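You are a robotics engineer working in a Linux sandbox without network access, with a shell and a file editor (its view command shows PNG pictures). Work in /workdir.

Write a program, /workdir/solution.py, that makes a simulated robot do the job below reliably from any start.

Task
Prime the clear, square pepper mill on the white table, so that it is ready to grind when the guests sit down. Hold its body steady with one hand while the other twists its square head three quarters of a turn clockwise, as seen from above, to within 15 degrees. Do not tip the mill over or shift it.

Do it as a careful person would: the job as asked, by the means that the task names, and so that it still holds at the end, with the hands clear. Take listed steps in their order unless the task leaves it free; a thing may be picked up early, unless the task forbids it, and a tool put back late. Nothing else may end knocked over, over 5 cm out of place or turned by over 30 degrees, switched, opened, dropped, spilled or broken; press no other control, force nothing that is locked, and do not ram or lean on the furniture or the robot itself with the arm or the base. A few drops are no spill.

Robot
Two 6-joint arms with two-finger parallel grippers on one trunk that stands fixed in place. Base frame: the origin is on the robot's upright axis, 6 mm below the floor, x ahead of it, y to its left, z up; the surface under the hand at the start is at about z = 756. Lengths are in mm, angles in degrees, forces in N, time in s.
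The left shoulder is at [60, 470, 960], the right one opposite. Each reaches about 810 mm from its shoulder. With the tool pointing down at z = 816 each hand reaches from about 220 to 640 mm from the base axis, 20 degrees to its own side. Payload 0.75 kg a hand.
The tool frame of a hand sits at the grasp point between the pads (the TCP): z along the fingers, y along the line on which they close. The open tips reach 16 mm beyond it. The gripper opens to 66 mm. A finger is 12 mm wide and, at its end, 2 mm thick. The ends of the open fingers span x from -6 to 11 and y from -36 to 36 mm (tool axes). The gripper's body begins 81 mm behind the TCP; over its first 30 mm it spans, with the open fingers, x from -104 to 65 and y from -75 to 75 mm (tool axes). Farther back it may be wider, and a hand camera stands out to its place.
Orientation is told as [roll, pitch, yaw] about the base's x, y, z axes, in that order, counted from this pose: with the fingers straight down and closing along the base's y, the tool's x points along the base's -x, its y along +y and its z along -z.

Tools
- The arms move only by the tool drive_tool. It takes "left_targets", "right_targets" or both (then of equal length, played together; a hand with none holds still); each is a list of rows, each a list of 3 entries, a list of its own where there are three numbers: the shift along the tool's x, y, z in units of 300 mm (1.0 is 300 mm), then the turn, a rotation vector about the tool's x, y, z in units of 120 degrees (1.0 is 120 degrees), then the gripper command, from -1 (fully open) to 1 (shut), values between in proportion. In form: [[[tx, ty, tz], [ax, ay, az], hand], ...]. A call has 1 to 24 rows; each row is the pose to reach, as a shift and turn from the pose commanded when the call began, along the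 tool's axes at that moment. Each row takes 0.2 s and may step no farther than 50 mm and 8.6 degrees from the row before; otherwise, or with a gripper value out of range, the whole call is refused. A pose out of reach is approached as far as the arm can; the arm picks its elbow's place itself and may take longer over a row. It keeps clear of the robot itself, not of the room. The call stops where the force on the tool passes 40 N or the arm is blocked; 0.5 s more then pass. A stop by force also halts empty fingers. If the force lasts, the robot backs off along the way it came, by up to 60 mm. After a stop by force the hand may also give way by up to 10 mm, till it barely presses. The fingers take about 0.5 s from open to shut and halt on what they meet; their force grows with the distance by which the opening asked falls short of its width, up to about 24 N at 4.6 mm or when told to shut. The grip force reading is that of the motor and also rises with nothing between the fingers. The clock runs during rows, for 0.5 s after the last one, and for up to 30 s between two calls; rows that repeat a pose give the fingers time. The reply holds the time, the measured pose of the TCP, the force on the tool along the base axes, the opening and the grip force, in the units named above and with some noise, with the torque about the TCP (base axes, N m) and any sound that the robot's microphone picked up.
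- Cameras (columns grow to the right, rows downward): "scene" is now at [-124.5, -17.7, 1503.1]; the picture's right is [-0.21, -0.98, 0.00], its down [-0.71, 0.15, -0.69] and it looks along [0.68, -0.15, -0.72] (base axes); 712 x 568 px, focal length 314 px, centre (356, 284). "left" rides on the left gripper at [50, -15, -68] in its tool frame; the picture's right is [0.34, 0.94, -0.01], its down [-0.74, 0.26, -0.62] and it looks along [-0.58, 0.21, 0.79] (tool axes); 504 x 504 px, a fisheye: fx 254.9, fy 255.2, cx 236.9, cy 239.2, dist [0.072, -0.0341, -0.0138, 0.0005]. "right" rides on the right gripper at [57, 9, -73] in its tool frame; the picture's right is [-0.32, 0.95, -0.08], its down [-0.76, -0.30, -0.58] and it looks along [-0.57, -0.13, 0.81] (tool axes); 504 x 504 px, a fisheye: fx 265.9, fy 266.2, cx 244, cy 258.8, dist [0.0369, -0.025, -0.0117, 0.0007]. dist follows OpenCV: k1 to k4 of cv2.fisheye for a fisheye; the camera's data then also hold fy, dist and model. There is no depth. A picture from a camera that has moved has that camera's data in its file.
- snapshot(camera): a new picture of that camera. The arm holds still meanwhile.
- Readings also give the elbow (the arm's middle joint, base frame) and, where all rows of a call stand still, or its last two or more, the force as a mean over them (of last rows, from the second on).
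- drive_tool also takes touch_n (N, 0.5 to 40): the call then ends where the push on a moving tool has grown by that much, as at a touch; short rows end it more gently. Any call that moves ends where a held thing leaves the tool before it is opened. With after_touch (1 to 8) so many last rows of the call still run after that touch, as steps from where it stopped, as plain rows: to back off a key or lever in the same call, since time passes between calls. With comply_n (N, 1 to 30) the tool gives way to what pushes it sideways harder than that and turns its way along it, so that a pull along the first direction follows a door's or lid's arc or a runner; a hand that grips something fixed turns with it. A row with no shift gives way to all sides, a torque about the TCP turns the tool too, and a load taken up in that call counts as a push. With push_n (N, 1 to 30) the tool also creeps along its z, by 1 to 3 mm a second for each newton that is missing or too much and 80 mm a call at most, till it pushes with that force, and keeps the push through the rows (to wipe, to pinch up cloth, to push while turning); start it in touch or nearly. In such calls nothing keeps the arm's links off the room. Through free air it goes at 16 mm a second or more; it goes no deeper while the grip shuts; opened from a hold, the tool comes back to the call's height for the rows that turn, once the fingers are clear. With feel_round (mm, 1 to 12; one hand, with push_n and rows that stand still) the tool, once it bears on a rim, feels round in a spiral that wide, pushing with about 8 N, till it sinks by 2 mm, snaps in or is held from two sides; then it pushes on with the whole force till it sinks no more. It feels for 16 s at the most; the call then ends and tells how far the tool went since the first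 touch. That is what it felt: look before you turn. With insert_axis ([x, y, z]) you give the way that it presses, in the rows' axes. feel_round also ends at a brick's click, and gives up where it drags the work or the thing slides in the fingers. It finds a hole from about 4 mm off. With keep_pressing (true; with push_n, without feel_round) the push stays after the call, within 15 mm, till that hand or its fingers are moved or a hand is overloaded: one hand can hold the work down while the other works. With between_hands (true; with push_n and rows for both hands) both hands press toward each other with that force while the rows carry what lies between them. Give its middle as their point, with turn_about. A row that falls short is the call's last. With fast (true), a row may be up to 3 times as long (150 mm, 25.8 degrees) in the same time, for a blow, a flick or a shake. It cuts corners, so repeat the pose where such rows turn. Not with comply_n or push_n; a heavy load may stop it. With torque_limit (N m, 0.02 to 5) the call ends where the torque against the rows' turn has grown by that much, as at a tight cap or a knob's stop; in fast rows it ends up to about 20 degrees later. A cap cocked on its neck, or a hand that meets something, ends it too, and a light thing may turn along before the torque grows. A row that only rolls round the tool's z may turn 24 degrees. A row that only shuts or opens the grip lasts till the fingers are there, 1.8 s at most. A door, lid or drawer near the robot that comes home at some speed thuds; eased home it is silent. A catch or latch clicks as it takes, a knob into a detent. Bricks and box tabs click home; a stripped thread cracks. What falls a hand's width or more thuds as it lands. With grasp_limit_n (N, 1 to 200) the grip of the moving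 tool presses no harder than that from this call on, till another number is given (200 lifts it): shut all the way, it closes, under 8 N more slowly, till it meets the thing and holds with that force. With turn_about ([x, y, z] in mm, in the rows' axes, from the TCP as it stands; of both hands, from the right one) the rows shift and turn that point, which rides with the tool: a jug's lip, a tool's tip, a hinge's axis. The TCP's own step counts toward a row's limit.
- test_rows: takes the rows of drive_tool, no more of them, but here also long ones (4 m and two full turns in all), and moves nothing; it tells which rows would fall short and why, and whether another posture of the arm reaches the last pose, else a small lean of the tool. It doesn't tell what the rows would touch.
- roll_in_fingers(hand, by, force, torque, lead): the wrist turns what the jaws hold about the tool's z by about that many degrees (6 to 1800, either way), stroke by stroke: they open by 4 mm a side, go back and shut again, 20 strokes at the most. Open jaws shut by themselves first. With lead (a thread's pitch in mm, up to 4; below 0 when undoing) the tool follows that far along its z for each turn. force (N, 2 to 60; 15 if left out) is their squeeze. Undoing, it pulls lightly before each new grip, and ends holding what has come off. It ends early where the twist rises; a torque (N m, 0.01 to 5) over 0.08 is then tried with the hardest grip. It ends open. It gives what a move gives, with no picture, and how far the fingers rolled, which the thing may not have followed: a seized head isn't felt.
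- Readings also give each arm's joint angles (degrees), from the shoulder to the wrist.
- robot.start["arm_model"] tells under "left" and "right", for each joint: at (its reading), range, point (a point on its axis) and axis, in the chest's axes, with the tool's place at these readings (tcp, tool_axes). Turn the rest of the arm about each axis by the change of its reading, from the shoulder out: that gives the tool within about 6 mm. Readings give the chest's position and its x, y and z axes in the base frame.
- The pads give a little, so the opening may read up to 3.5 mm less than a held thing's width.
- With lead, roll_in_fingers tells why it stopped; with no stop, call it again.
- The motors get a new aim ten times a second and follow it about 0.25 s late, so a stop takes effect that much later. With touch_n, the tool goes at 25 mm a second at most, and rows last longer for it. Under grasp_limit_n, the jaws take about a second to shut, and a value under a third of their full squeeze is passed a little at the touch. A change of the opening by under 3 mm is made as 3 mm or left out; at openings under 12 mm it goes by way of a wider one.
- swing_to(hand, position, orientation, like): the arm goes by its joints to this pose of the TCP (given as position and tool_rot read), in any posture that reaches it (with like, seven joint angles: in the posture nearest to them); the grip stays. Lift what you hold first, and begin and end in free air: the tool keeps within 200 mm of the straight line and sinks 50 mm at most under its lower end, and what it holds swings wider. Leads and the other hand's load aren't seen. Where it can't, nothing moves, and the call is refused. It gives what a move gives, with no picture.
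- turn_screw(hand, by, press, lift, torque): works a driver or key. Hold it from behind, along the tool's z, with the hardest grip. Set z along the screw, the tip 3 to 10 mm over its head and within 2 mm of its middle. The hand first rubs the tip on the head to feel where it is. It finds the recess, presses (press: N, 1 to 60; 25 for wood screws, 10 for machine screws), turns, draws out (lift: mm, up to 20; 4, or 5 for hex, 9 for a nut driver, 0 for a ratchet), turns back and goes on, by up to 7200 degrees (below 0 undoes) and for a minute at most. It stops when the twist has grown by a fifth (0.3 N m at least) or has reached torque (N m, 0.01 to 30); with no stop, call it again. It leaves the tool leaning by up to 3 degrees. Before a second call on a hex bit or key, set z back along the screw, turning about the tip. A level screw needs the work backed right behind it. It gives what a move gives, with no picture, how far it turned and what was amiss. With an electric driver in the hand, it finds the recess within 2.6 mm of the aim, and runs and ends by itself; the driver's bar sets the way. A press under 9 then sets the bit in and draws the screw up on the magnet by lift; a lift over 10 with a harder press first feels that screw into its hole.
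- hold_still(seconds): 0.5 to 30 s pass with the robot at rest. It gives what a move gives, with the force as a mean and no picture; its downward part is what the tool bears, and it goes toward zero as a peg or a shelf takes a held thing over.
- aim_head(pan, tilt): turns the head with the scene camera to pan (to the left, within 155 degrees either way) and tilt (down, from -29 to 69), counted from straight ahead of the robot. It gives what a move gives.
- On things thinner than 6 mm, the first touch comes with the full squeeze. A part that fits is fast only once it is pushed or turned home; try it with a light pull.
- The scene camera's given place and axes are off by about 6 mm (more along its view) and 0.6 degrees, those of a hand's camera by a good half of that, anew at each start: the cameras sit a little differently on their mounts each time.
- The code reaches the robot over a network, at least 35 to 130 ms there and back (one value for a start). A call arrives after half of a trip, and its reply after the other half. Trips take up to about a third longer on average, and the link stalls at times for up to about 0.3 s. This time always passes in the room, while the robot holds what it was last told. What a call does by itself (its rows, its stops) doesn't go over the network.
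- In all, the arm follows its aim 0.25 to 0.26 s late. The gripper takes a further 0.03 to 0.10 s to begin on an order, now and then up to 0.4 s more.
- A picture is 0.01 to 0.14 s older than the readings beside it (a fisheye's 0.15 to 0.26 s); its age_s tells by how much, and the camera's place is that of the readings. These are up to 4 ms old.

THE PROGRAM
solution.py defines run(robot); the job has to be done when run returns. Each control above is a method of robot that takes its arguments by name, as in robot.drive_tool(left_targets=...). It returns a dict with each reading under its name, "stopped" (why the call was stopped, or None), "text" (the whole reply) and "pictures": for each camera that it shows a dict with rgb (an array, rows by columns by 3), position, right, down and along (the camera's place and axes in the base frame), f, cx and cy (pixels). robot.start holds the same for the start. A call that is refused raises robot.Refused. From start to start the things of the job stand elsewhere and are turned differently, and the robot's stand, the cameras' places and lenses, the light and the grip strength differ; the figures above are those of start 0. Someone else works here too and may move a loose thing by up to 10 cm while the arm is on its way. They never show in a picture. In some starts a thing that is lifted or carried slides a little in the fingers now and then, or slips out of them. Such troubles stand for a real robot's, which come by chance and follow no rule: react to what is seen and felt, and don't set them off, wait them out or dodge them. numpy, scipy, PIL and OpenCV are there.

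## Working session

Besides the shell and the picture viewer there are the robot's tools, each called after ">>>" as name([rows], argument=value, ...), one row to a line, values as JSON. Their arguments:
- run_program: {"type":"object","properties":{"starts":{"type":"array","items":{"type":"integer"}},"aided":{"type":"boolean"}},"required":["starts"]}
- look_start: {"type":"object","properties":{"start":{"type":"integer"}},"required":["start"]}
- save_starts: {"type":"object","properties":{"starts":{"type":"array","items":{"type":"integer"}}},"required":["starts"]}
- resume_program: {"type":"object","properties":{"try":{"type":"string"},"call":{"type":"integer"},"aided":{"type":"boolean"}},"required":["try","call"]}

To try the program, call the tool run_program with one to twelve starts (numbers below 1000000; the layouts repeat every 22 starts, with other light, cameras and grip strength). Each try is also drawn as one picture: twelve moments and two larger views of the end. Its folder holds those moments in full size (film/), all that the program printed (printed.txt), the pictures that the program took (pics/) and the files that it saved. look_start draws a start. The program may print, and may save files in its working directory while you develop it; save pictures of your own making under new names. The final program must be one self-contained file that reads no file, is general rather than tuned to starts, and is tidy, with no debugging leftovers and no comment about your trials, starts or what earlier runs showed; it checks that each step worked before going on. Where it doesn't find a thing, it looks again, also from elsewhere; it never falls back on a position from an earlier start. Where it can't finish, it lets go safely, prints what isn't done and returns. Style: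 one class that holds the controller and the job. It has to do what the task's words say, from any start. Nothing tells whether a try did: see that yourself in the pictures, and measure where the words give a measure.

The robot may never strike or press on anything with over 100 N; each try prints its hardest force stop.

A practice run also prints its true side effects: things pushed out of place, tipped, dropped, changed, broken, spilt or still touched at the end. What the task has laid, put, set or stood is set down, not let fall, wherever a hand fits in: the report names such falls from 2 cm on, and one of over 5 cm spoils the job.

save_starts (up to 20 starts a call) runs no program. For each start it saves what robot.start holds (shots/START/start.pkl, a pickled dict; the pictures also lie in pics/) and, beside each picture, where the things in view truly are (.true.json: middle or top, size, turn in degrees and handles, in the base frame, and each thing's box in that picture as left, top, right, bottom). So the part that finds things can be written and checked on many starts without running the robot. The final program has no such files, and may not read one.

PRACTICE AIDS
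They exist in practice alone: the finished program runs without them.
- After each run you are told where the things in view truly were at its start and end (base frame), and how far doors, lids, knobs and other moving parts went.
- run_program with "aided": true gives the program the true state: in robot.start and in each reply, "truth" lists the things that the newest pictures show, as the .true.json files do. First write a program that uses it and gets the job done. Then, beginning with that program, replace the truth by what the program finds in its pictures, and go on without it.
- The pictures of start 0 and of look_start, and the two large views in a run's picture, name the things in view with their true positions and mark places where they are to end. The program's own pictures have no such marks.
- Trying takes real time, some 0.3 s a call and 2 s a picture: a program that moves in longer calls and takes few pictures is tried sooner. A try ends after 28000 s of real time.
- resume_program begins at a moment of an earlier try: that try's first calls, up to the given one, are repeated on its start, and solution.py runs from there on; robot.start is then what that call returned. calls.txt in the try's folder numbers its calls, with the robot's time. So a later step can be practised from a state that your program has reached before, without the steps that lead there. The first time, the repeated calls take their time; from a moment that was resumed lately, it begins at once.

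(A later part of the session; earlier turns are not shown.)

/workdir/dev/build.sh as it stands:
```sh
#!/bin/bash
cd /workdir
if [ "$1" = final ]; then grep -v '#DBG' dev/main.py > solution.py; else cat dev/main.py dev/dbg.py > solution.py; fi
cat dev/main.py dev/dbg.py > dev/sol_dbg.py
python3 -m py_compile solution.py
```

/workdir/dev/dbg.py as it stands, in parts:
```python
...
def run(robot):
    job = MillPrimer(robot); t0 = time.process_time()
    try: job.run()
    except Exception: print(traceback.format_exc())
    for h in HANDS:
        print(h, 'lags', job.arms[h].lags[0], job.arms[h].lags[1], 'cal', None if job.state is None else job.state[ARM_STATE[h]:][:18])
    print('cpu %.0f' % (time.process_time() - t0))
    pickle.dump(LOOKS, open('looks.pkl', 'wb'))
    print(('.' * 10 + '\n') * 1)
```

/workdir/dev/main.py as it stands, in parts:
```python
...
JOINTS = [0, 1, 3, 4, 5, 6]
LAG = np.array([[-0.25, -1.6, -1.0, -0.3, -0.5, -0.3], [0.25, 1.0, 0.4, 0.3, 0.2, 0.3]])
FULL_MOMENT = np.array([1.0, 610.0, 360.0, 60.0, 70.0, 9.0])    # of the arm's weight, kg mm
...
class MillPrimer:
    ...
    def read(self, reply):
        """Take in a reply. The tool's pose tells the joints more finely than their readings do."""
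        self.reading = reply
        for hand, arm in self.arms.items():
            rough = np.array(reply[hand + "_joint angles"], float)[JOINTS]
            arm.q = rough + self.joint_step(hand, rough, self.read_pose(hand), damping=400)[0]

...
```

>>> run_program(starts=[0], aided=true)

```text
start 0: the program ran to its end; ended at 126 s after 80 calls; force stops 0; side effects: none; picture: runs/005_start0/film.png
truly, at the start (base frame, mm): pepper mill middle [512.0, 25.0, 819.0], turned 96.0 degrees; pepper mill head middle [512.0, 25.0, 899.0], turned to -0.0 degrees (shut 0.0, open 360.0)
truly, at the end (base frame, mm): pepper mill middle [513.0, 26.0, 819.0], turned 96.0 degrees; pepper mill head middle [513.0, 26.0, 899.0], turned to 271.9 degrees (shut 0.0, open 360.0)
truly, parts that move: pepper mill head turns from 0 (shut) to 360 (open) degrees: -0 at the start, -0 to 271.9 on the way, 271.9 at the end
.5
 grip r t104.1 err [  0.0   0.0   0.0   0.0   0.0   0.0] dq [  0.0   0.0   0.0   0.0   0.0   0.0] ...... w 49.7 49.5 F 10 MILL [513, 26, 819] yaw 96.0 tilt 0 head 181.6
 move r t106.5 err [ -0.0  -1.1  -0.7  -0.3  -0.4   0.1] dq [ -0.1  -0.1   0.2  -0.0   0.0  -0.5] +-+++- w 49.7 49.5 F 20 MILL [512, 26, 819] yaw 96.0 tilt 0 head 205.4
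 move r t108.9 err [ -1.2  -1.6  -1.1  -0.5  -0.2   0.2] dq [ -0.0  -0.2   0.6  -0.2  -0.2  -0.4] +-+++- w 49.7 49.5 F 20 MILL [512, 25, 819] yaw 96.0 tilt 0 head 229.3
 move r t111.0 err [ -1.1  -0.6  -1.1  -0.6  -0.1   0.3] dq [ -0.0  -0.1   0.4  -0.4   0.1  -0.2] ++-+-- w 49.7 49.5 F 19 MILL [513, 26, 819] yaw 96.0 tilt 0 head 250.4
 move r t113.2 err [  0.1  -0.8  -1.1  -0.7   0.2  -0.1] dq [ -0.0   0.0  -0.1   0.5  -0.1  -1.0] ++-+-- w 49.7 49.5 F 21 MILL [513, 26, 819] yaw 96.0 tilt 0 head 271.9
 grip r t114.7 err [  0.0   0.0   0.0   0.0   0.0   0.0] dq [  0.0   0.0   0.0   0.0   0.0   0.0] ...... w 49.7 66.0 F  4 MILL [513, 26, 819] yaw 96.0 tilt 0 head 271.9
 move r t117.3 err [  1.4  -2.8  -1.7  -0.1   0.7  -0.6] dq [ -0.2  -0.0  -0.0   1.0  -0.0  -0.5] +-++-+ w 49.7 66.0 F 21 MILL [513, 26, 819] yaw 96.0 tilt 0 head 271.9
 look r #19 miss [ -0.3  -0.4  -0.3  -0.2   0.3  -0.1] surprise 0 core 0.46 0.35 merit 15.6 at -0.1 [ -0.1   1.7  -0.5  -0.2   0.4   0.2]
   head near -270.1 -> -288.1  clear 0.5  global -295.6
 grip l t119.3 err [  0.0   0.0   0.0   0.0   0.0   0.0] dq [  0.0   0.0   0.0   0.0   0.0   0.0] ...... w 65.7 66.0 F  4 MILL [513, 26, 819] yaw 96.0 tilt 0 head 271.9
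 move l t123.5 err [ -2.4   0.2  -2.6   0.1   0.3  -0.3] dq [  0.0   0.2   0.2  -0.3  -0.1  -0.1] --+--- w 65.7 66.0 F 20 MILL [513, 26, 819] yaw 96.0 tilt 0 head 271.9
 move r t125.9 err [ -1.3  -2.0  -1.4  -0.2  -0.1   0.2] dq [  0.1  -0.2   0.9  -0.5   0.0   0.6] +-++-+ w 65.7 66.0 F 20 MILL [513, 26, 819] yaw 96.0 tilt 0 head 271.9
 look r #20 miss [  0.2   1.6   1.2   0.6  -1.7   0.4] surprise 7 core 0.55 0.46 merit 27.3 at 0.4 [  0.1   3.3   0.7   0.4  -1.3   0.6]
   head near -270.1 -> -250.6  clear 0.2  global -246.1
left lags [ -0.3  -2.5  -1.0   0.1  -0.5  -0.2] [  0.1  -0.0   0.3   0.3   0.1   0.2] cal [  1.0  -0.7  -0.2  -4.2  -0.6   3.2   0.0   0.6   0.3   0.0   0.6  -0.0   1.7   2.8   0.1   0.0  -0.2  -0.2]
right lags [ -0.2  -2.7  -0.6   0.4  -0.3  -0.4] [  0.1  -0.3  -0.0   0.2  -0.0  -0.0] cal [  0.1  -1.1  -0.2   0.5  -1.9   0.0   0.0   0.8   0.2  -0.2   0.3  -0.0  -0.6  -2.3   5.0   0.0  -0.2   0.2]
cpu 14
..........
```

View /workdir/runs/005_start0/film.png

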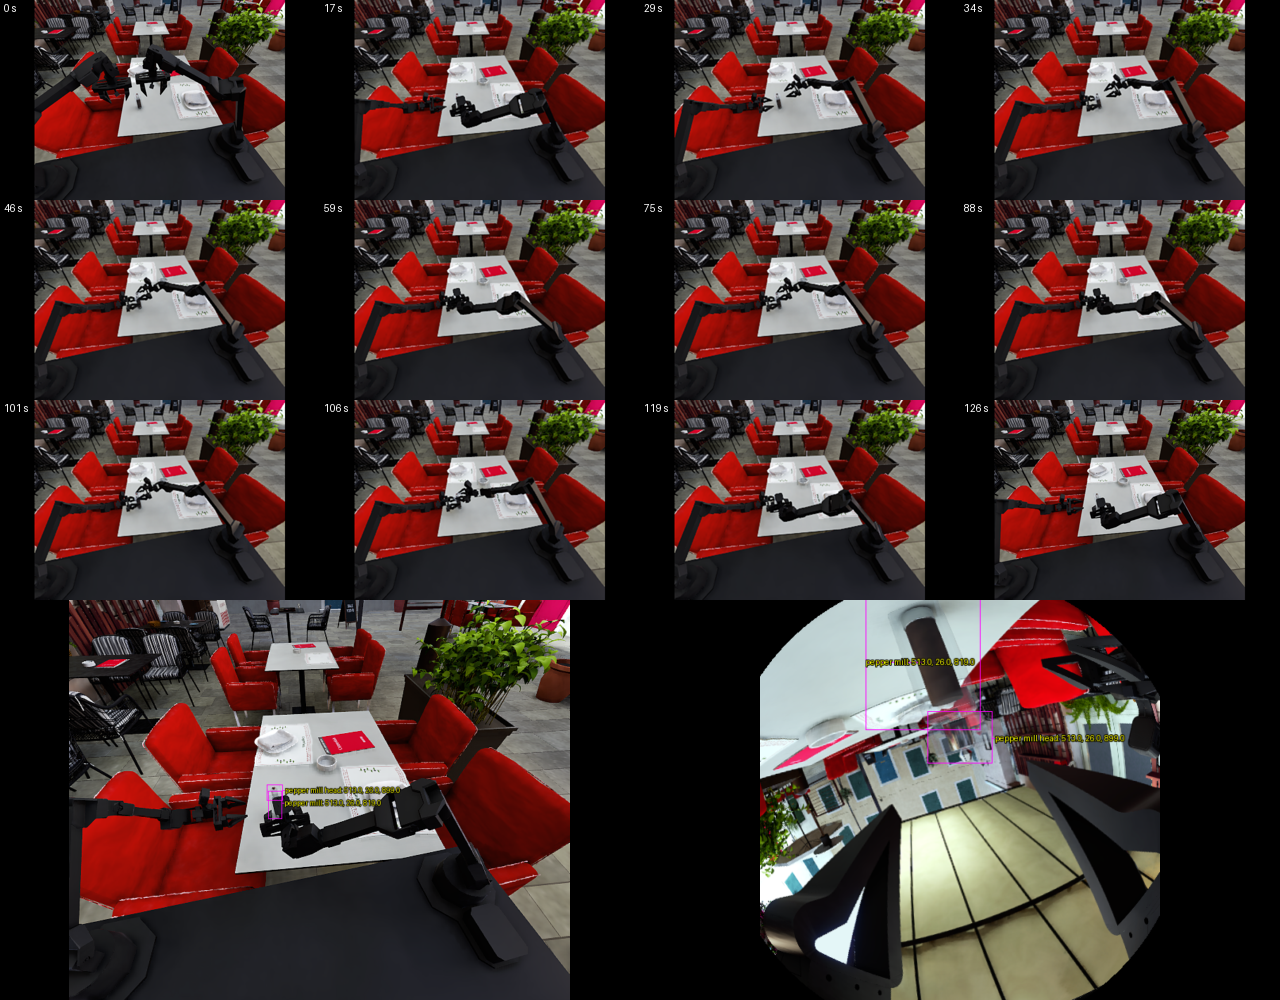

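```bash
cd /workdir && cut -c1-200 runs/005_start0/printed.txt; ls runs/005_start0 runs/005_start0/pics
```

```text
 spot [520.5  23.5 821.0] 0.57 next 0.41 1792
swing l t  1.9 err [ -0.4  -1.9 -20.1   1.7   2.1   0.4] dq [  0.2   2.4  -0.2  -0.0   0.5   0.6] --+.-- w 66.0 66.0 F 21 MILL [512, 25, 819] yaw 96.0 tilt 0 head -0.0
swing r t  3.7 err [ -0.6   1.5 -23.0  -2.1   2.1  -0.1] dq [  0.2   2.6  -0.3   0.0   0.6   0.2] --+.-- w 66.0 66.0 F 21 MILL [512, 25, 819] yaw 96.0 tilt 0 head -0.0
fingers left [  1.5   2.8  -0.8] 0.6000001
fingers right [ -1.9  -2.1   3.7] 0.5279516
 look l #0 miss [-19.4  -2.8 -15.0  -0.1   4.5   4.9] surprise 2 core 0.56 0.58 merit 32.0 at 4.9 
 look r #1 miss [-14.6  -5.5 -21.7  -2.0   0.8   2.4] surprise 2 core 0.50 0.50 merit 30.1 at 3.1 
 look l #2 miss [-19.1  -3.2 -15.5  -0.1   4.5  -0.8] surprise 2 core 0.57 0.58 merit 31.7 at -0.7 
 look r #3 miss [-15.3  -5.4 -21.8  -2.4   1.4   3.3] surprise 2 core 0.50 0.50 merit 30.2 at 3.3 
PLAN cost 2.92 hold left hd -85 dip 8 ease 32 q [ 28  57  73 -68 -57  45] | twist dip 15 end 5 (0) ease 31 bend 24 gap 25
swing l t 11.1 err [  0.0  -1.4  -2.6   0.2  -0.2   0.2] dq [  0.2   0.2   0.0   0.2   0.4  -0.5] -++--+ w 66.0 66.0 F  6 MILL [512, 25, 819] yaw 96.0 tilt 0 head -0.0
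 look r #4 miss [ -0.9  -0.2   0.2   0.2  -0.1  -0.5] surprise 1 core 0.53 0.51 merit 30.7 at -0.5 
 look l #5 miss [ -5.8  12.0   6.8  -1.4  -2.6   0.7] surprise 7 core 0.56 0.54 merit 26.6 at 0.7 
 move l t 13.8 err [ -1.3   0.0 -11.4   0.6   1.2  -0.1] dq [  0.0   1.3  -0.4  -0.3   0.2   0.3] ++-++- w 66.0 66.0 F 17 MILL [512, 25, 819] yaw 96.0 tilt 0 head -0.0
 look l #6 miss [  0.3   0.0   0.3  -0.7  -0.1   0.1] surprise 1 core 0.58 0.58 merit 25.9 at -5.2 
swing r t 17.5 err [  1.3  -0.3  -4.3   0.1   0.4  -0.0] dq [ -0.2   0.3   0.0   0.1   0.4   0.4] ++++-- w 66.0 66.0 F  5 MILL [512, 25, 819] yaw 96.0 tilt 0 head -0.0
 look r #7 miss [ -1.9   8.2  -3.2   1.1  -0.4   0.4] surprise 2 core 0.55 0.51 merit 30.9 at 0.4 
 move r t 19.8 err [  0.9  -1.5 -13.9  -1.0   0.7  -0.4] dq [ -0.1   1.5  -0.4   0.4  -0.1  -0.1] -+--+. w 66.0 66.0 F 18 MILL [512, 25, 819] yaw 96.0 tilt 0 head -0.0
 look r #8 miss [ -1.0   2.1   2.0   0.0   1.3  -0.1] surprise 9 core 0.51 0.44 merit 29.0 at -0.1 
 move r t 23.2 err [ -1.7   0.4  -9.7  -0.7   0.5   0.2] dq [  0.1   0.9   0.1   0.0  -0.1  -0.2] -+---+ w 66.0 66.0 F 14 MILL [512, 25, 819] yaw 96.0 tilt 0 head -0.0
 look r #9 miss [  2.4  -3.2   1.4  -0.9  -0.4  -1.2] surprise 6 core 0.46 0.42 merit 34.7 at -1.3 
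 move r t 26.4 err [ -0.7  -3.4  -8.1  -0.8   0.8   0.4] dq [ -0.3   0.6  -0.0  -0.8  -0.5   0.4] -+---+ w 66.0 66.0 F 20 MILL [512, 25, 819] yaw 96.0 tilt 0 head -0.0
 look r #10 miss [ -0.7  -2.6   0.0  -1.8   0.1  -0.7] surprise 8 core 0.49 0.47 merit 29.1 at -0.6 
 look l #11 miss [ -0.2  -0.1   0.6  -0.8  -0.2   0.6] surprise 2 core 0.54 0.53 merit 25.7 at 0.7 
 move l t 29.2 err [ -1.8   0.7 -10.6   0.3   1.3   0.0] dq [ -0.0   1.2  -0.1  -0.0  -0.1   0.4] ++-+++ w 66.0 66.0 F 16 MILL [512, 25, 819] yaw 96.0 tilt 0 head -0.0
 look r #12 miss [ -0.1  -0.6   0.2  -1.4   0.3  -0.4] surprise 4 core 0.47 0.46 merit 27.3 at -0.4 
 look l #13 miss [ -0.8   0.8  -0.0  -0.8  -0.1   0.9] surprise 4 core 0.52 0.49 merit 22.5 at 0.9 
votes 6.0 home [517.2  29.4 819.2] 6.606835359725207
 move l t 31.5 err [  0.2  -0.5  -0.6   0.1   0.1  -0.0] dq [  0.0   0.1  -0.2  -0.2   0.1   0.2] +.-++. w 66.0 66.0 F 10 MILL [512, 25, 819] yaw 96.0 tilt 0 head -0.0
 move l t 33.5 err [ -2.8   0.2  -6.7   0.3   0.6   0.1] dq [  0.1   0.5   0.4   0.3   0.0  -0.3] ++-+++ w 66.0 66.0 F 20 MILL [512, 25, 819] yaw 96.0 tilt 0 head -0.0
 move l t 34.5 err [ -1.1   0.1  -5.0   0.5   0.4  -0.1] dq [  0.0   0.4  -0.1  -0.4   0.2   0.2] .---.+ w 66.0 66.0 F 10 MILL [512, 25, 819] yaw 96.0 tilt 0 head -0.0
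 move l t 35.5 err [ -1.7   1.2  -7.1   0.5   0.3   0.1] dq [  0.0   0.4   0.4   0.1   0.2  -0.4] .-.+-- w 66.0 66.0 F 20 MILL [512, 25, 819] yaw 96.0 tilt 0 head -0.0
 move l t 36.4 err [ -1.9   1.2  -6.1   0.3   0.6   0.1] dq [ -0.0   0.4   0.3   0.2  -0.1  -0.2] .--.-+ w 66.0 66.0 F  8 MILL [512, 25, 819] yaw 96.0 tilt 0 head -0.0
 grip l t 37.8 err [  0.0   0.0   0.0   0.0   0.0   0.0] dq [  0.0   0.0   0.0   0.0   0.0   0.0] ...... w 49.7 66.0 F  3 MILL [511, 25, 819] yaw 96.0 tilt 0 head 0.0
 move r t 38.8 err [ -1.9  -0.8 -11.0  -0.9   0.9   0.1] dq [  0.1   0.7   0.3  -0.5   0.2   0.2] +-+++- w 49.7 66.0 F 22 MILL [511, 25, 819] yaw 96.0 tilt 0 head 0.0
 look r #14 miss [ -0.6  -0.1  -0.2  -1.0   0.1  -0.1] surprise 0 core 0.47 0.43 merit 26.3 at -0.1 [ -0.6  -0.1  -0.2  -1.0   0.1  -0.1]
   head near -0.0 -> 1.5  clear 1.2  global 1.5
 move r t 40.6 err [ -1.5   1.0  -2.8  -0.6   0.2   0.0] dq [  0.2   0.0   0.1  -0.4   0.3   0.4] ++-.++ w 49.7 66.0 F 23 MILL [511, 25, 819] yaw 96.0 tilt 0 head -0.0
 move r t 41.6 err [ -0.2   1.4  -0.6  -0.2  -0.3   0.2] dq [  0.1   0.2  -0.4  -0.3   0.1   0.0] -..+-- w 49.7 66.0 F 17 MILL [511, 25, 819] yaw 96.0 tilt 0 head 0.0
 move r t 42.6 err [ -1.3   0.6  -2.6   0.2   0.2   0.0] dq [  0.1   0.2   0.4   0.5   0.0  -0.5] .-++.. w 49.7 66.0 F 20 MILL [511, 25, 819] yaw 96.0 tilt 0 head 0.0
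 move r t 43.5 err [ -0.0  -0.5  -2.3  -0.5  -0.3   0.2] dq [ -0.0   0.1  -0.1  -0.6   0.1  -0.0] .---.+ w 49.7 66.0 F  8 MILL [511, 25, 819] yaw 96.0 tilt 0 head -0.0
 move r t 45.5 err [ -1.2  -1.6  -3.5   0.0   0.1  -0.1] dq [ -0.1  -0.1   1.0   0.5   0.1  -0.9] ++-.++ w 49.7 66.0 F 24 MILL [511, 25, 819] yaw 96.0 tilt 0 head 0.0
 move r t 46.5 err [ -0.3  -0.7  -2.3   0.0   0.2  -0.1] dq [ -0.0   0.1   0.3   0.3   0.0  -0.3] ..--.+ w 49.7 66.0 F 24 MILL [511, 25, 819] yaw 96.0 tilt 0 head 0.0
 move r t 47.5 err [ -2.2   0.7  -3.6  -0.3   0.3   0.0] dq [  0.2  -0.0   0.6   0.0   0.2  -0.2] ..--.+ w 49.7 66.0 F 13 MILL [511, 25, 819] yaw 96.0 tilt 0 head 0.0
 move r t 48.4 err [  0.5   1.3   2.4  -0.1  -0.1   0.1] dq [  0.1   0.1  -0.7  -0.5  -0.0   0.7] -.-.-. w 49.7 66.0 F  9 MILL [511, 25, 819] yaw 96.0 tilt 0 head 0.0
 grip r t 49.8 err [  0.0   0.0   0.0   0.0   0.0   0.0] dq [  0.0   0.0   0.0   0.0   0.0   0.0] ...... w 49.7 49.4 F 28 MILL [513, 25, 819] yaw 96.0 tilt 0 head 0.2
 move r t 52.2 err [  1.2   1.5   2.8   0.3  -0.2   0.2] dq [ -0.0   0.1  -0.7  -0.3  -0.2   0.4] +-+++- w 49.7 49.4 F 20 MILL [512, 26, 819] yaw 96.0 tilt 0 head 23.4
 move r t 54.7 err [  0.5   0.2   2.3   0.5  -0.4   0.0] dq [ -0.0  -0.0   0.0   0.0  -0.6   0.0] +-+++- w 49.7 49.4 F 17 MILL [512, 25, 819] yaw 96.0 tilt 0 head 46.9
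 move r t 57.1 err [  0.9   0.9   2.5   0.3  -0.3  -0.0] dq [ -0.0   0.0  -0.3  -0.3  -0.2   0.3] ++-+-- w 49.7 49.4 F 17 MILL [512, 25, 819] yaw 96.0 tilt 0 head 70.5
 move r t 59.3 err [  1.6   0.1   2.1   0.2  -0.0  -0.1] dq [ -0.1  -0.0  -0.4   0.2   0.1  -0.3] ++-+-- w 49.7 49.4 F 21 MILL [512, 26, 819] yaw 96.0 tilt 0 head 91.0
 grip r t 60.7 err [  0.0   0.0   0.0   0.0   0.0   0.0] dq [  0.0   0.0   0.0   0.0   0.0   0.0] ...... w 49.7 66.0 F  2 MILL [512, 25, 819] yaw 96.0 tilt 0 head 91.1
 move r t 63.2 err [ -0.3  -1.9  -9.1   0.2   0.8  -0.5] dq [ -0.0   0.7   0.1   0.5  -0.0   0.8] +-++-+ w 49.7 66.0 F 22 MILL [512, 25, 819] yaw 96.0 tilt 0 head 91.1
 look r #15 miss [  0.2   1.5  -0.7   0.9  -1.2   0.1] surprise 1 core 0.45 0.34 merit 15.4 at 0.1 [ -0.4   1.4  -0.9  -0.0  -1.1   0.0]
   head near -90.1 -> -70.6  clear 0.5  global -49.6
 move r t 68.4 err [  0.7  -0.8  -1.3  -0.2  -0.3  -0.4] dq [ -0.0  -0.1   0.4   0.0   0.5  -0.4] -+---+ w 49.7 66.0 F 21 MILL [512, 25, 819] yaw 96.0 tilt 0 head 91.1
 look r #16 miss [ -0.4  -0.9   0.8  -0.1   1.1  -0.0] surprise 2 core 0.43 0.43 merit 25.8 at 0.0 [ -0.7   0.4   0.0  -0.1   0.3  -0.0]
   head near -90.1 -> -93.1  clear 0.8  global -93.1
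 move r t 70.2 err [  1.5   1.5  -0.7  -0.2  -0.2   0.1] dq [  0.1   0.5  -1.1  -0.4  -0.0   0.5] ++-.++ w 49.7 66.0 F 22 MILL [512, 25, 819] yaw 96.0 tilt 0 head 91.1
 move r t 71.2 err [  0.7   0.1  -3.2  -0.3  -0.1   0.1] dq [ -0.0   0.5  -0.5  -0.3  -0.0   0.0] .-++.- w 49.7 66.0 F 25 MILL [512, 25, 819] yaw 96.0 tilt 0 head 91.1
 move r t 72.2 err [  0.7   0.1  -2.5  -0.2  -0.2   0.1] dq [ -0.0   0.4  -0.5  -0.3   0.0   0.0] .-++.. w 49.7 66.0 F 25 MILL [512, 25, 819] yaw 96.0 tilt 0 head 91.1
 move r t 73.1 err [  0.1  -0.0  -1.4   0.0   0.1   0.2] dq [ -0.0   0.3  -0.3  -0.1  -0.2   0.0] .-++.. w 49.7 66.0 F 25 MILL [512, 25, 819] yaw 96.0 tilt 0 head 91.1
 move r t 75.1 err [ -1.2   0.3  -1.6  -0.3  -0.2   0.3] dq [  0.1   0.1  -0.1  -0.4  -0.1  -0.0] ++--++ w 49.7 66.0 F 25 MILL [512, 25, 819] yaw 96.0 tilt 0 head 91.1
 move r t 76.1 err [  0.2  -0.4   0.5   0.2   0.1  -0.2] dq [ -0.0  -0.2   0.4   0.4   0.1  -0.2] ...+.. w 49.7 66.0 F 28 MILL [512, 25, 819] yaw 96.0 tilt 0 head 91.1
 grip r t 77.5 err [  0.0   0.0   0.0   0.0   0.0   0.0] dq [  0.0   0.0   0.0   0.0   0.0   0.0] ...... w 49.7 49.4 F 13 MILL [512, 25, 819] yaw 96.0 tilt 0 head 91.2
 move r t 79.9 err [ -0.8  -1.8   1.0  -0.1  -0.1   0.2] dq [ -0.1  -0.4   0.5  -0.3  -0.2  -0.0] +-+++- w 49.7 49.4 F 20 MILL [511, 25, 819] yaw 96.0 tilt 0 head 114.5
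 move r t 82.2 err [ -2.3  -2.4   0.3  -0.2  -0.1   0.2] dq [ -0.1  -0.5   1.0  -0.4  -0.4   0.1] +-+++- w 49.7 49.4 F 20 MILL [511, 24, 819] yaw 96.0 tilt 0 head 138.6
 move r t 84.4 err [ -0.2   0.8   0.5  -0.2  -0.0   0.1] dq [  0.0  -0.0  -0.1   0.2   0.2  -0.4] ++-+-- w 49.7 49.4 F 16 MILL [513, 26, 819] yaw 96.0 tilt 0 head 160.3
 move r t 86.6 err [  0.3   0.5   0.2  -0.2   0.2  -0.1] dq [  0.0   0.1  -0.4   0.5   0.0  -0.7] ++-+-- w 49.7 49.4 F 20 MILL [513, 26, 819] yaw 96.0 tilt 0 head 181.4
 grip r t 88.0 err [  0.0   0.0   0.0   0.0   0.0   0.0] dq [  0.0   0.0   0.0   0.0   0.0   0.0] ...... w 49.7 66.0 F  2 MILL [513, 26, 819] yaw 96.0 tilt 0 head 181.5
 move r t 90.6 err [ -1.3  -5.1  -0.4   0.0   0.2  -0.4] dq [ -0.0  -0.7   1.4  -0.1  -0.2   0.8] +-++-+ w 49.7 66.0 F 22 MILL [513, 26, 819] yaw 96.0 tilt 0 head 181.5
 look r #17 miss [ -0.4   1.2   0.4   0.2   0.1   0.4] surprise 0 core 0.45 0.30 merit 17.0 at 0.4 [ -0.9   2.2   0.1   0.1   0.2   0.4]
   head near -180.1 -> -199.6  clear 0.4  global -204.1
 move r t 95.7 err [  1.2  -0.2   1.2   0.2  -0.6   0.1] dq [ -0.1   0.1  -0.4  -0.0  -0.1  -0.4] -+---+ w 49.7 66.0 F 22 MILL [513, 26, 819] yaw 96.0 tilt 0 head 181.5
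 look r #18 miss [  1.4  -0.6  -0.4  -0.2  -0.1  -0.1] surprise 2 core 0.44 0.41 merit 23.0 at -0.1 [  0.6   1.6  -0.4  -0.1   0.1   0.3]
   head near -180.1 -> -160.6  clear 0.9  global -157.6
 move r t 97.6 err [  0.5  -0.3   1.3   0.3  -0.0  -0.1] dq [ -0.1  -0.1   0.0   0.3  -0.1  -0.2] ++-+++ w 49.7 66.0 F 22 MILL [513, 26, 819] yaw 96.0 tilt 0 head 181.5
 move r t 98.6 err [  0.7  -0.1   0.2  -0.1   0.1  -0.1] dq [ -0.0   0.1  -0.2  -0.1   0.0   0.3] ...-.+ w 49.7 66.0 F 21 MILL [513, 26, 819] yaw 96.0 tilt 0 head 181.5
 move r t100.7 err [ -1.0   1.4   0.2  -0.2  -0.2   0.1] dq [  0.2   0.0  -0.2  -0.3   0.1   0.1] ++--++ w 49.7 66.0 F 25 MILL [513, 26, 819] yaw 96.0 tilt 0 head 181.5
 move r t101.7 err [ -1.9  -0.7  -4.4  -0.4  -0.0   0.1] dq [  0.1  -0.1   0.8  -0.0   0.1  -0.6] -..+.. w 49.7 66.0 F  6 MILL [513, 26, 819] yaw 96.0 tilt 0 head 181.5
 move r t102.7 err [  0.1  -0.3  -0.8   0.1  -0.2   0.2] dq [ -0.1   0.2  -0.3  -0.1  -0.2  -0.2] ..-..+ w 49.7 66.0 F 25 MILL [513, 26, 819] yaw 96.0 tilt 0 head 181.5
 grip r t104.1 err [  0.0   0.0   0.0   0.0   0.0   0.0] dq [  0.0   0.0   0.0   0.0   0.0   0.0] ...... w 49.7 49.5 F 10 MILL [513, 26, 819] yaw 96.0 tilt 0 head 181.6
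 move r t106.5 err [ -0.0  -1.1  -0.7  -0.3  -0.4   0.1] dq [ -0.1  -0.1   0.2  -0.0   0.0  -0.5] +-+++- w 49.7 49.5 F 20 MILL [512, 26, 819] yaw 96.0 tilt 0 head 205.4
 move r t108.9 err [ -1.2  -1.6  -1.1  -0.5  -0.2   0.2] dq [ -0.0  -0.2   0.6  -0.2  -0.2  -0.4] +-+++- w 49.7 49.5 F 20 MILL [512, 25, 819] yaw 96.0 tilt 0 head 229.3
 move r t111.0 err [ -1.1  -0.6  -1.1  -0.6  -0.1   0.3] dq [ -0.0  -0.1   0.4  -0.4   0.1  -0.2] ++-+-- w 49.7 49.5 F 19 MILL [513, 26, 819] yaw 96.0 tilt 0 head 250.4
 move r t113.2 err [  0.1  -0.8  -1.1  -0.7   0.2  -0.1] dq [ -0.0   0.0  -0.1   0.5  -0.1  -1.0] ++-+-- w 49.7 49.5 F 21 MILL [513, 26, 819] yaw 96.0 tilt 0 head 271.9
 grip r t114.7 err [  0.0   0.0   0.0   0.0   0.0   0.0] dq [  0.0   0.0   0.0   0.0   0.0   0.0] ...... w 49.7 66.0 F  4 MILL [513, 26, 819] yaw 96.0 tilt 0 head 271.9
 move r t117.3 err [  1.4  -2.8  -1.7  -0.1   0.7  -0.6] dq [ -0.2  -0.0  -0.0   1.0  -0.0  -0.5] +-++-+ w 49.7 66.0 F 21 MILL [513, 26, 819] yaw 96.0 tilt 0 head 271.9
 look r #19 miss [ -0.3  -0.4  -0.3  -0.2   0.3  -0.1] surprise 0 core 0.46 0.35 merit 15.6 at -0.1 [ -0.1   1.7  -0.5  -0.2   0.4   0.2]
   head near -270.1 -> -288.1  clear 0.5  global -295.6
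 grip l t119.3 err [  0.0   0.0   0.0   0.0   0.0   0.0] dq [  0.0   0.0   0.0   0.0   0.0   0.0] ...... w 65.7 66.0 F  4 MILL [513, 26, 819] yaw 96.0 tilt 0 head 271.9
 move l t123.5 err [ -2.4   0.2  -2.6   0.1   0.3  -0.3] dq [  0.0   0.2   0.2  -0.3  -0.1  -0.1] --+--- w 65.7 66.0 F 20 MILL [513, 26, 819] yaw 96.0 tilt 0 head 271.9
 move r t125.9 err [ -1.3  -2.0  -1.4  -0.2  -0.1   0.2] dq [  0.1  -0.2   0.9  -0.5   0.0   0.6] +-++-+ w 65.7 66.0 F 20 MILL [513, 26, 819] yaw 96.0 tilt 0 head 271.9
 look r #20 miss [  0.2   1.6   1.2   0.6  -1.7   0.4] surprise 7 core 0.55 0.46 merit 27.3 at 0.4 [  0.1   3.3   0.7   0.4  -1.3   0.6]
   head near -270.1 -> -250.6  clear 0.2  global -246.1
left lags [ -0.3  -2.5  -1.0   0.1  -0.5  -0.2] [  0.1  -0.0   0.3   0.3   0.1   0.2] cal [  1.0  -0.7  -0.2  -4.2  -0.6   3.2   0.0   0.6   0.3   0.0   0.6  -0.0   1.7   2.8   0.1   0.0  -0.2  -0.2]
right lags [ -0.2  -2.7  -0.6   0.4  -0.3  -0.4] [  0.1  -0.3  -0.0   0.2  -0.0  -0.0] cal [  0.1  -1.1  -0.2   0.5  -1.9   0.0   0.0   0.8   0.2  -0.2   0.3  -0.0  -0.6  -2.3   5.0   0.0  -0.2   0.2]
cpu 14
..........

runs/005_start0:
calls.txt
film
film.png
looks.pkl
pics
printed.txt
solution.py

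runs/005_start0/pics:
000_left.json
000_left.png
000_right.json
000_right.png
000_scene.json
000_scene.png
003_left.json
003_left.png
004_right.json
004_right.png
007_right.json
007_right.png
008_left.json
008_left.png
010_left.json
010_left.png
013_right.json
013_right.png
015_right.json
015_right.png
018_right.json
018_right.png
020_right.json
020_right.png
021_left.json
021_left.png
024_right.json
024_right.png
025_left.json
025_left.png
034_right.json
034_right.png
054_right.json
054_right.png
057_right.json
057_right.png
074_right.json
074_right.png
077_right.json
077_right.png
093_right.json
093_right.png
099_right.json
099_right.png
```

```bash
cd /workdir && python3 - <<'E'
import re
s=open('dev/main.py').read()
s=s.replace("LAG = np.array([[-0.25, -1.6, -1.0, -0.3, -0.5, -0.3], [0.25, 1.0, 0.4, 0.3, 0.2, 0.3]])","LAG = np.array([[-0.22, -2.55, -0.7, -0.1, -0.45, -0.3], [0.15, -0.2, 0.2, 0.2, 0.0, 0.2]])")
open('dev/main.py','w').write(s)
d=open('dev/dbg.py').read()
d=d.replace("print(('.' * 10 + '\\n') * 1)","print(' ' * 2600)")
open('dev/dbg.py','w').write(d)
E
dev/build.sh
```

```text
(no output)
```

>>> run_program(starts=[1,3,4,5,6,7,8,9,11,12,13,14], aided=true)

```text
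start 1: the program ran to its end; ended at 54 s after 35 calls; force stops 0; side effects: pepper mill is still touched; picture: runs/006_start1/film.png
truly, at the start (base frame, mm): pepper mill middle [426.0, 120.0, 815.0], turned -98.0 degrees; pepper mill head middle [426.0, 120.0, 895.0], turned to -0.0 degrees (shut 0.0, open 360.0); napkin middle [429.0, -309.0, 774.0], its own corners [[489.0, -392.0, 787.0], [388.0, -402.0, 778.0], [389.0, -398.0, 794.0], [470.0, -397.0, 793.0]], 18% lying open; square plate middle [426.0, -311.0, 766.0], turned 8.0 degrees
truly, at the end (base frame, mm): pepper mill middle [425.0, 120.0, 815.0], turned -98.0 degrees; pepper mill head middle [426.0, 120.0, 895.0], turned to 20.0 degrees (shut 0.0, open 360.0); ashtray middle [698.0, -38.0, 771.0], turned -5.0 degrees; paper place mat middle [465.0, -279.0, 754.0], its own corners [[241.0, -457.0, 755.0], [693.0, -424.0, 755.0], [682.0, -108.0, 756.0], [230.0, -141.0, 755.0]], 100% lying open; napkin middle [429.0, -309.0, 774.0], its own corners [[489.0, -392.0, 787.0], [388.0, -402.0, 778.0], [389.0, -398.0, 794.0], [470.0, -397.0, 793.0]], 18% lying open; square plate middle [426.0, -311.0, 766.0], turned 8.0 degrees
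truly, parts that move: pepper mill head turns from 0 (shut) to 360 (open) degrees: -0 at the start, -0.1 to 20 on the way, 20 at the end

start 3: the program ran to its end; ended at 23 s after 15 calls; force stops 0; side effects: none; picture: runs/006_start3/film.png
truly, at the start (base frame, mm): pepper mill middle [475.0, 9.0, 820.0], turned -65.0 degrees; pepper mill head middle [475.0, 9.0, 900.0], turned to 0.0 degrees (shut 0.0, open 360.0)
truly, at the end (base frame, mm): pepper mill middle [475.0, 9.0, 820.0], turned -65.0 degrees; pepper mill head middle [475.0, 9.0, 900.0], turned to 0.0 degrees (shut 0.0, open 360.0); paper place mat middle [605.0, -323.0, 759.0], its own corners [[387.0, -507.0, 759.0], [838.0, -460.0, 759.0], [816.0, -144.0, 760.0], [366.0, -191.0, 759.0]], 100% lying open; napkin middle [570.0, -353.0, 778.0], its own corners [[633.0, -434.0, 791.0], [532.0, -447.0, 783.0], [533.0, -443.0, 798.0], [614.0, -440.0, 798.0]], 18% lying open; square plate middle [567.0, -356.0, 770.0], turned 10.0 degrees; ashtray middle [831.0, -74.0, 775.0], turned -3.0 degrees
truly, parts that move: pepper mill head turns from 0 (shut) to 360 (open) degrees: 0 at the start, 0 to 0 on the way, 0 at the end

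start 4: the program ran to its end; ended at 126 s after 75 calls; force stops 0; side effects: none; picture: runs/006_start4/film.png
truly, at the start (base frame, mm): pepper mill middle [452.0, 38.0, 803.0], turned 172.0 degrees; pepper mill head middle [452.0, 38.0, 883.0], turned to -0.0 degrees (shut 0.0, open 360.0)
truly, at the end (base frame, mm): pepper mill middle [449.0, 38.0, 803.0], turned 172.0 degrees; pepper mill head middle [449.0, 38.0, 883.0], turned to 269.5 degrees (shut 0.0, open 360.0); paper place mat middle [527.0, -308.0, 742.0], its own corners [[312.0, -495.0, 742.0], [762.0, -444.0, 743.0], [737.0, -128.0, 744.0], [287.0, -179.0, 743.0]], 100% lying open; napkin middle [492.0, -339.0, 762.0], its own corners [[556.0, -420.0, 774.0], [456.0, -434.0, 766.0], [457.0, -430.0, 782.0], [537.0, -426.0, 781.0]], 18% lying open; square plate middle [490.0, -342.0, 754.0], turned 10.0 degrees; ashtray middle [707.0, -37.0, 759.0], turned 1.0 degrees
truly, parts that move: pepper mill head turns from 0 (shut) to 360 (open) degrees: -0 at the start, -0.1 to 269.5 on the way, 269.5 at the end

start 5: the program ran to its end; ended at 13 s after 9 calls; force stops 0; side effects: none; picture: runs/006_start5/film.png
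truly, at the start (base frame, mm): pepper mill middle [397.0, 151.0, 816.0], turned 25.0 degrees; pepper mill head middle [397.0, 151.0, 896.0], turned to 0.0 degrees (shut 0.0, open 360.0)
truly, at the end (base frame, mm): pepper mill middle [397.0, 151.0, 816.0], turned 25.0 degrees; pepper mill head middle [397.0, 151.0, 896.0], turned to 0.0 degrees (shut 0.0, open 360.0); napkin middle [465.0, -280.0, 775.0], its own corners [[528.0, -360.0, 788.0], [428.0, -374.0, 780.0], [429.0, -370.0, 795.0], [510.0, -366.0, 794.0]], 18% lying open; paper place mat middle [500.0, -249.0, 755.0], its own corners [[283.0, -434.0, 756.0], [734.0, -385.0, 756.0], [711.0, -70.0, 757.0], [261.0, -119.0, 756.0]], 100% lying open; ashtray middle [670.0, 23.0, 772.0], turned 9.0 degrees; square plate middle [463.0, -282.0, 767.0], turned 10.0 degrees
truly, parts that move: pepper mill head turns from 0 (shut) to 360 (open) degrees: 0 at the start, 0 to 0 on the way, 0 at the end

start 6: the program ran to its end; ended at 117 s after 69 calls; force stops 0; side effects: none; picture: runs/006_start6/film.png
truly, at the start (base frame, mm): pepper mill middle [507.0, 12.0, 815.0], turned -174.0 degrees; pepper mill head middle [507.0, 12.0, 894.0], turned to 0.0 degrees (shut 0.0, open 360.0)
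truly, at the end (base frame, mm): pepper mill middle [508.0, 13.0, 815.0], turned -173.0 degrees; pepper mill head middle [508.0, 13.0, 894.0], turned to 273.3 degrees (shut 0.0, open 360.0)
truly, parts that move: pepper mill head turns from 0 (shut) to 360 (open) degrees: 0 at the start, 0 to 273.3 on the way, 273.3 at the end

start 7: the program ran to its end; ended at 143 s after 83 calls; force stops 0; side effects: none; picture: runs/006_start7/film.png
truly, at the start (base frame, mm): pepper mill middle [537.0, 9.0, 818.0], turned 109.0 degrees; pepper mill head middle [537.0, 9.0, 898.0], turned to -0.0 degrees (shut 0.0, open 360.0)
truly, at the end (base frame, mm): pepper mill middle [535.0, 7.0, 818.0], turned 108.0 degrees; pepper mill head middle [535.0, 7.0, 898.0], turned to 270.2 degrees (shut 0.0, open 360.0)
truly, parts that move: pepper mill head turns from 0 (shut) to 360 (open) degrees: -0 at the start, -0 to 270.2 on the way, 270.2 at the end

start 8: the program ran to its end; ended at 4 s after 4 calls; force stops 0; side effects: none; picture: runs/006_start8/film.png
truly, at the start (base frame, mm): pepper mill middle [424.0, -131.0, 810.0], turned 82.0 degrees; pepper mill head middle [424.0, -131.0, 890.0], turned to -0.0 degrees (shut 0.0, open 360.0); napkin middle [419.0, -399.0, 769.0], its own corners [[468.0, -489.0, 782.0], [367.0, -485.0, 774.0], [369.0, -482.0, 789.0], [449.0, -491.0, 788.0]], 18% lying open; square plate middle [416.0, -401.0, 761.0], turned 0.0 degrees; paper place mat middle [459.0, -374.0, 749.0], its own corners [[214.0, -520.0, 750.0], [667.0, -547.0, 750.0], [697.0, -233.0, 751.0], [244.0, -206.0, 750.0]], 100% lying open
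truly, at the end (base frame, mm): pepper mill middle [424.0, -131.0, 810.0], turned 82.0 degrees; pepper mill head middle [424.0, -131.0, 890.0], turned to -0.0 degrees (shut 0.0, open 360.0); napkin middle [419.0, -399.0, 769.0], its own corners [[468.0, -489.0, 782.0], [367.0, -485.0, 774.0], [369.0, -482.0, 789.0], [449.0, -491.0, 788.0]], 18% lying open; square plate middle [416.0, -401.0, 761.0], turned 0.0 degrees; paper place mat middle [459.0, -374.0, 749.0], its own corners [[214.0, -520.0, 750.0], [667.0, -547.0, 750.0], [697.0, -233.0, 751.0], [244.0, -206.0, 750.0]], 100% lying open
truly, parts that move: pepper mill head turns from 0 (shut) to 360 (open) degrees: -0 at the start, -0 to -0 on the way, -0 at the end

start 9: the program ran to its end; ended at 113 s after 67 calls; force stops 0; side effects: none; picture: runs/006_start9/film.png
truly, at the start (base frame, mm): pepper mill middle [468.0, -4.0, 811.0], turned 77.0 degrees; pepper mill head middle [468.0, -4.0, 890.0], turned to 0.0 degrees (shut 0.0, open 360.0)
truly, at the end (base frame, mm): pepper mill middle [467.0, -4.0, 811.0], turned 77.0 degrees; pepper mill head middle [467.0, -4.0, 890.0], turned to 271.9 degrees (shut 0.0, open 360.0); napkin middle [568.0, -408.0, 769.0], its own corners [[614.0, -499.0, 782.0], [513.0, -493.0, 774.0], [515.0, -489.0, 789.0], [595.0, -501.0, 789.0]], 18% lying open; square plate middle [565.0, -409.0, 761.0], turned -1.0 degrees; paper place mat middle [608.0, -384.0, 750.0], its own corners [[360.0, -525.0, 750.0], [811.0, -562.0, 750.0], [849.0, -248.0, 751.0], [397.0, -211.0, 750.0]], 100% lying open; ashtray middle [876.0, -182.0, 766.0], turned -14.0 degrees
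truly, parts that move: pepper mill head turns from 0 (shut) to 360 (open) degrees: 0 at the start, 0 to 271.9 on the way, 271.9 at the end

start 11: the program ran to its end; ended at 65 s after 40 calls; force stops 0; side effects: pepper mill is still touched; picture: runs/006_start11/film.png
truly, at the start (base frame, mm): pepper mill middle [418.0, 5.0, 805.0], turned 169.0 degrees; pepper mill head middle [418.0, 5.0, 885.0], turned to -0.0 degrees (shut 0.0, open 360.0)
truly, at the end (base frame, mm): pepper mill middle [418.0, 5.0, 805.0], turned 169.0 degrees; pepper mill head middle [418.0, 5.0, 885.0], turned to 60.5 degrees (shut 0.0, open 360.0); paper place mat middle [584.0, -373.0, 744.0], its own corners [[365.0, -555.0, 744.0], [816.0, -512.0, 744.0], [797.0, -197.0, 745.0], [346.0, -240.0, 744.0]], 100% lying open; napkin middle [549.0, -403.0, 763.0], its own corners [[611.0, -485.0, 776.0], [511.0, -497.0, 768.0], [512.0, -493.0, 783.0], [592.0, -490.0, 783.0]], 18% lying open; square plate middle [546.0, -406.0, 755.0], turned 9.0 degrees; ashtray middle [812.0, -126.0, 760.0], turned -4.0 degrees
truly, parts that move: pepper mill head turns from 0 (shut) to 360 (open) degrees: -0 at the start, -0 to 60.5 on the way, 60.5 at the end

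start 12: the program ran to its end; ended at 122 s after 70 calls; force stops 0; side effects: none; picture: runs/006_start12/film.png
truly, at the start (base frame, mm): pepper mill middle [510.0, 94.0, 820.0], turned 75.0 degrees; pepper mill head middle [510.0, 94.0, 900.0], turned to 0.0 degrees (shut 0.0, open 360.0)
truly, at the end (base frame, mm): pepper mill middle [510.0, 93.0, 820.0], turned 75.0 degrees; pepper mill head middle [510.0, 93.0, 900.0], turned to 274.2 degrees (shut 0.0, open 360.0); paper place mat middle [529.0, -366.0, 759.0], its own corners [[281.0, -507.0, 760.0], [732.0, -544.0, 760.0], [769.0, -230.0, 761.0], [318.0, -193.0, 760.0]], 100% lying open; ashtray middle [797.0, -163.0, 776.0], turned -14.0 degrees; napkin middle [488.0, -389.0, 779.0], its own corners [[535.0, -480.0, 791.0], [434.0, -475.0, 783.0], [436.0, -471.0, 799.0], [516.0, -483.0, 798.0]], 18% lying open; square plate middle [485.0, -391.0, 771.0], turned -1.0 degrees
truly, parts that move: pepper mill head turns from 0 (shut) to 360 (open) degrees: 0 at the start, 0 to 274.2 on the way, 274.2 at the end

start 13: the program ran to its end; ended at 81 s after 51 calls; force stops 0; side effects: pepper mill is still touched; picture: runs/006_start13/film.png
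truly, at the start (base frame, mm): pepper mill middle [351.0, -11.0, 804.0], turned -93.0 degrees; pepper mill head middle [351.0, -11.0, 884.0], turned to 0.0 degrees (shut 0.0, open 360.0); napkin middle [436.0, -296.0, 763.0], its own corners [[497.0, -378.0, 776.0], [397.0, -389.0, 768.0], [398.0, -385.0, 783.0], [478.0, -384.0, 782.0]], 18% lying open; square plate middle [434.0, -298.0, 755.0], turned 8.0 degrees; paper place mat middle [472.0, -266.0, 743.0], its own corners [[250.0, -446.0, 744.0], [702.0, -409.0, 744.0], [687.0, -93.0, 745.0], [236.0, -130.0, 744.0]], 100% lying open
truly, at the end (base frame, mm): pepper mill middle [352.0, -10.0, 805.0], turned -93.0 degrees; pepper mill head middle [352.0, -10.0, 884.0], turned to 145.0 degrees (shut 0.0, open 360.0); paper place mat middle [472.0, -266.0, 743.0], its own corners [[250.0, -446.0, 744.0], [702.0, -409.0, 744.0], [687.0, -93.0, 745.0], [236.0, -130.0, 744.0]], 100% lying open; ashtray middle [650.0, -23.0, 760.0], turned -49.0 degrees; napkin middle [436.0, -296.0, 763.0], its own corners [[497.0, -378.0, 776.0], [397.0, -389.0, 768.0], [398.0, -385.0, 783.0], [478.0, -384.0, 782.0]], 18% lying open; square plate middle [434.0, -298.0, 755.0], turned 8.0 degrees
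truly, parts that move: pepper mill head turns from 0 (shut) to 360 (open) degrees: 0 at the start, 0 to 145 on the way, 145 at the end

start 14: the program ran to its end; ended at 120 s after 73 calls; force stops 0; side effects: none; picture: runs/006_start14/film.png
truly, at the start (base frame, mm): pepper mill middle [537.0, -14.0, 817.0], turned -171.0 degrees; pepper mill head middle [537.0, -14.0, 897.0], turned to -0.0 degrees (shut 0.0, open 360.0)
truly, at the end (base frame, mm): pepper mill middle [537.0, -14.0, 817.0], turned -171.0 degrees; pepper mill head middle [537.0, -14.0, 897.0], turned to 270.7 degrees (shut 0.0, open 360.0)
truly, parts that move: pepper mill head turns from 0 (shut) to 360 (open) degrees: -0 at the start, -0 to 270.7 on the way, 270.7 at the end
```

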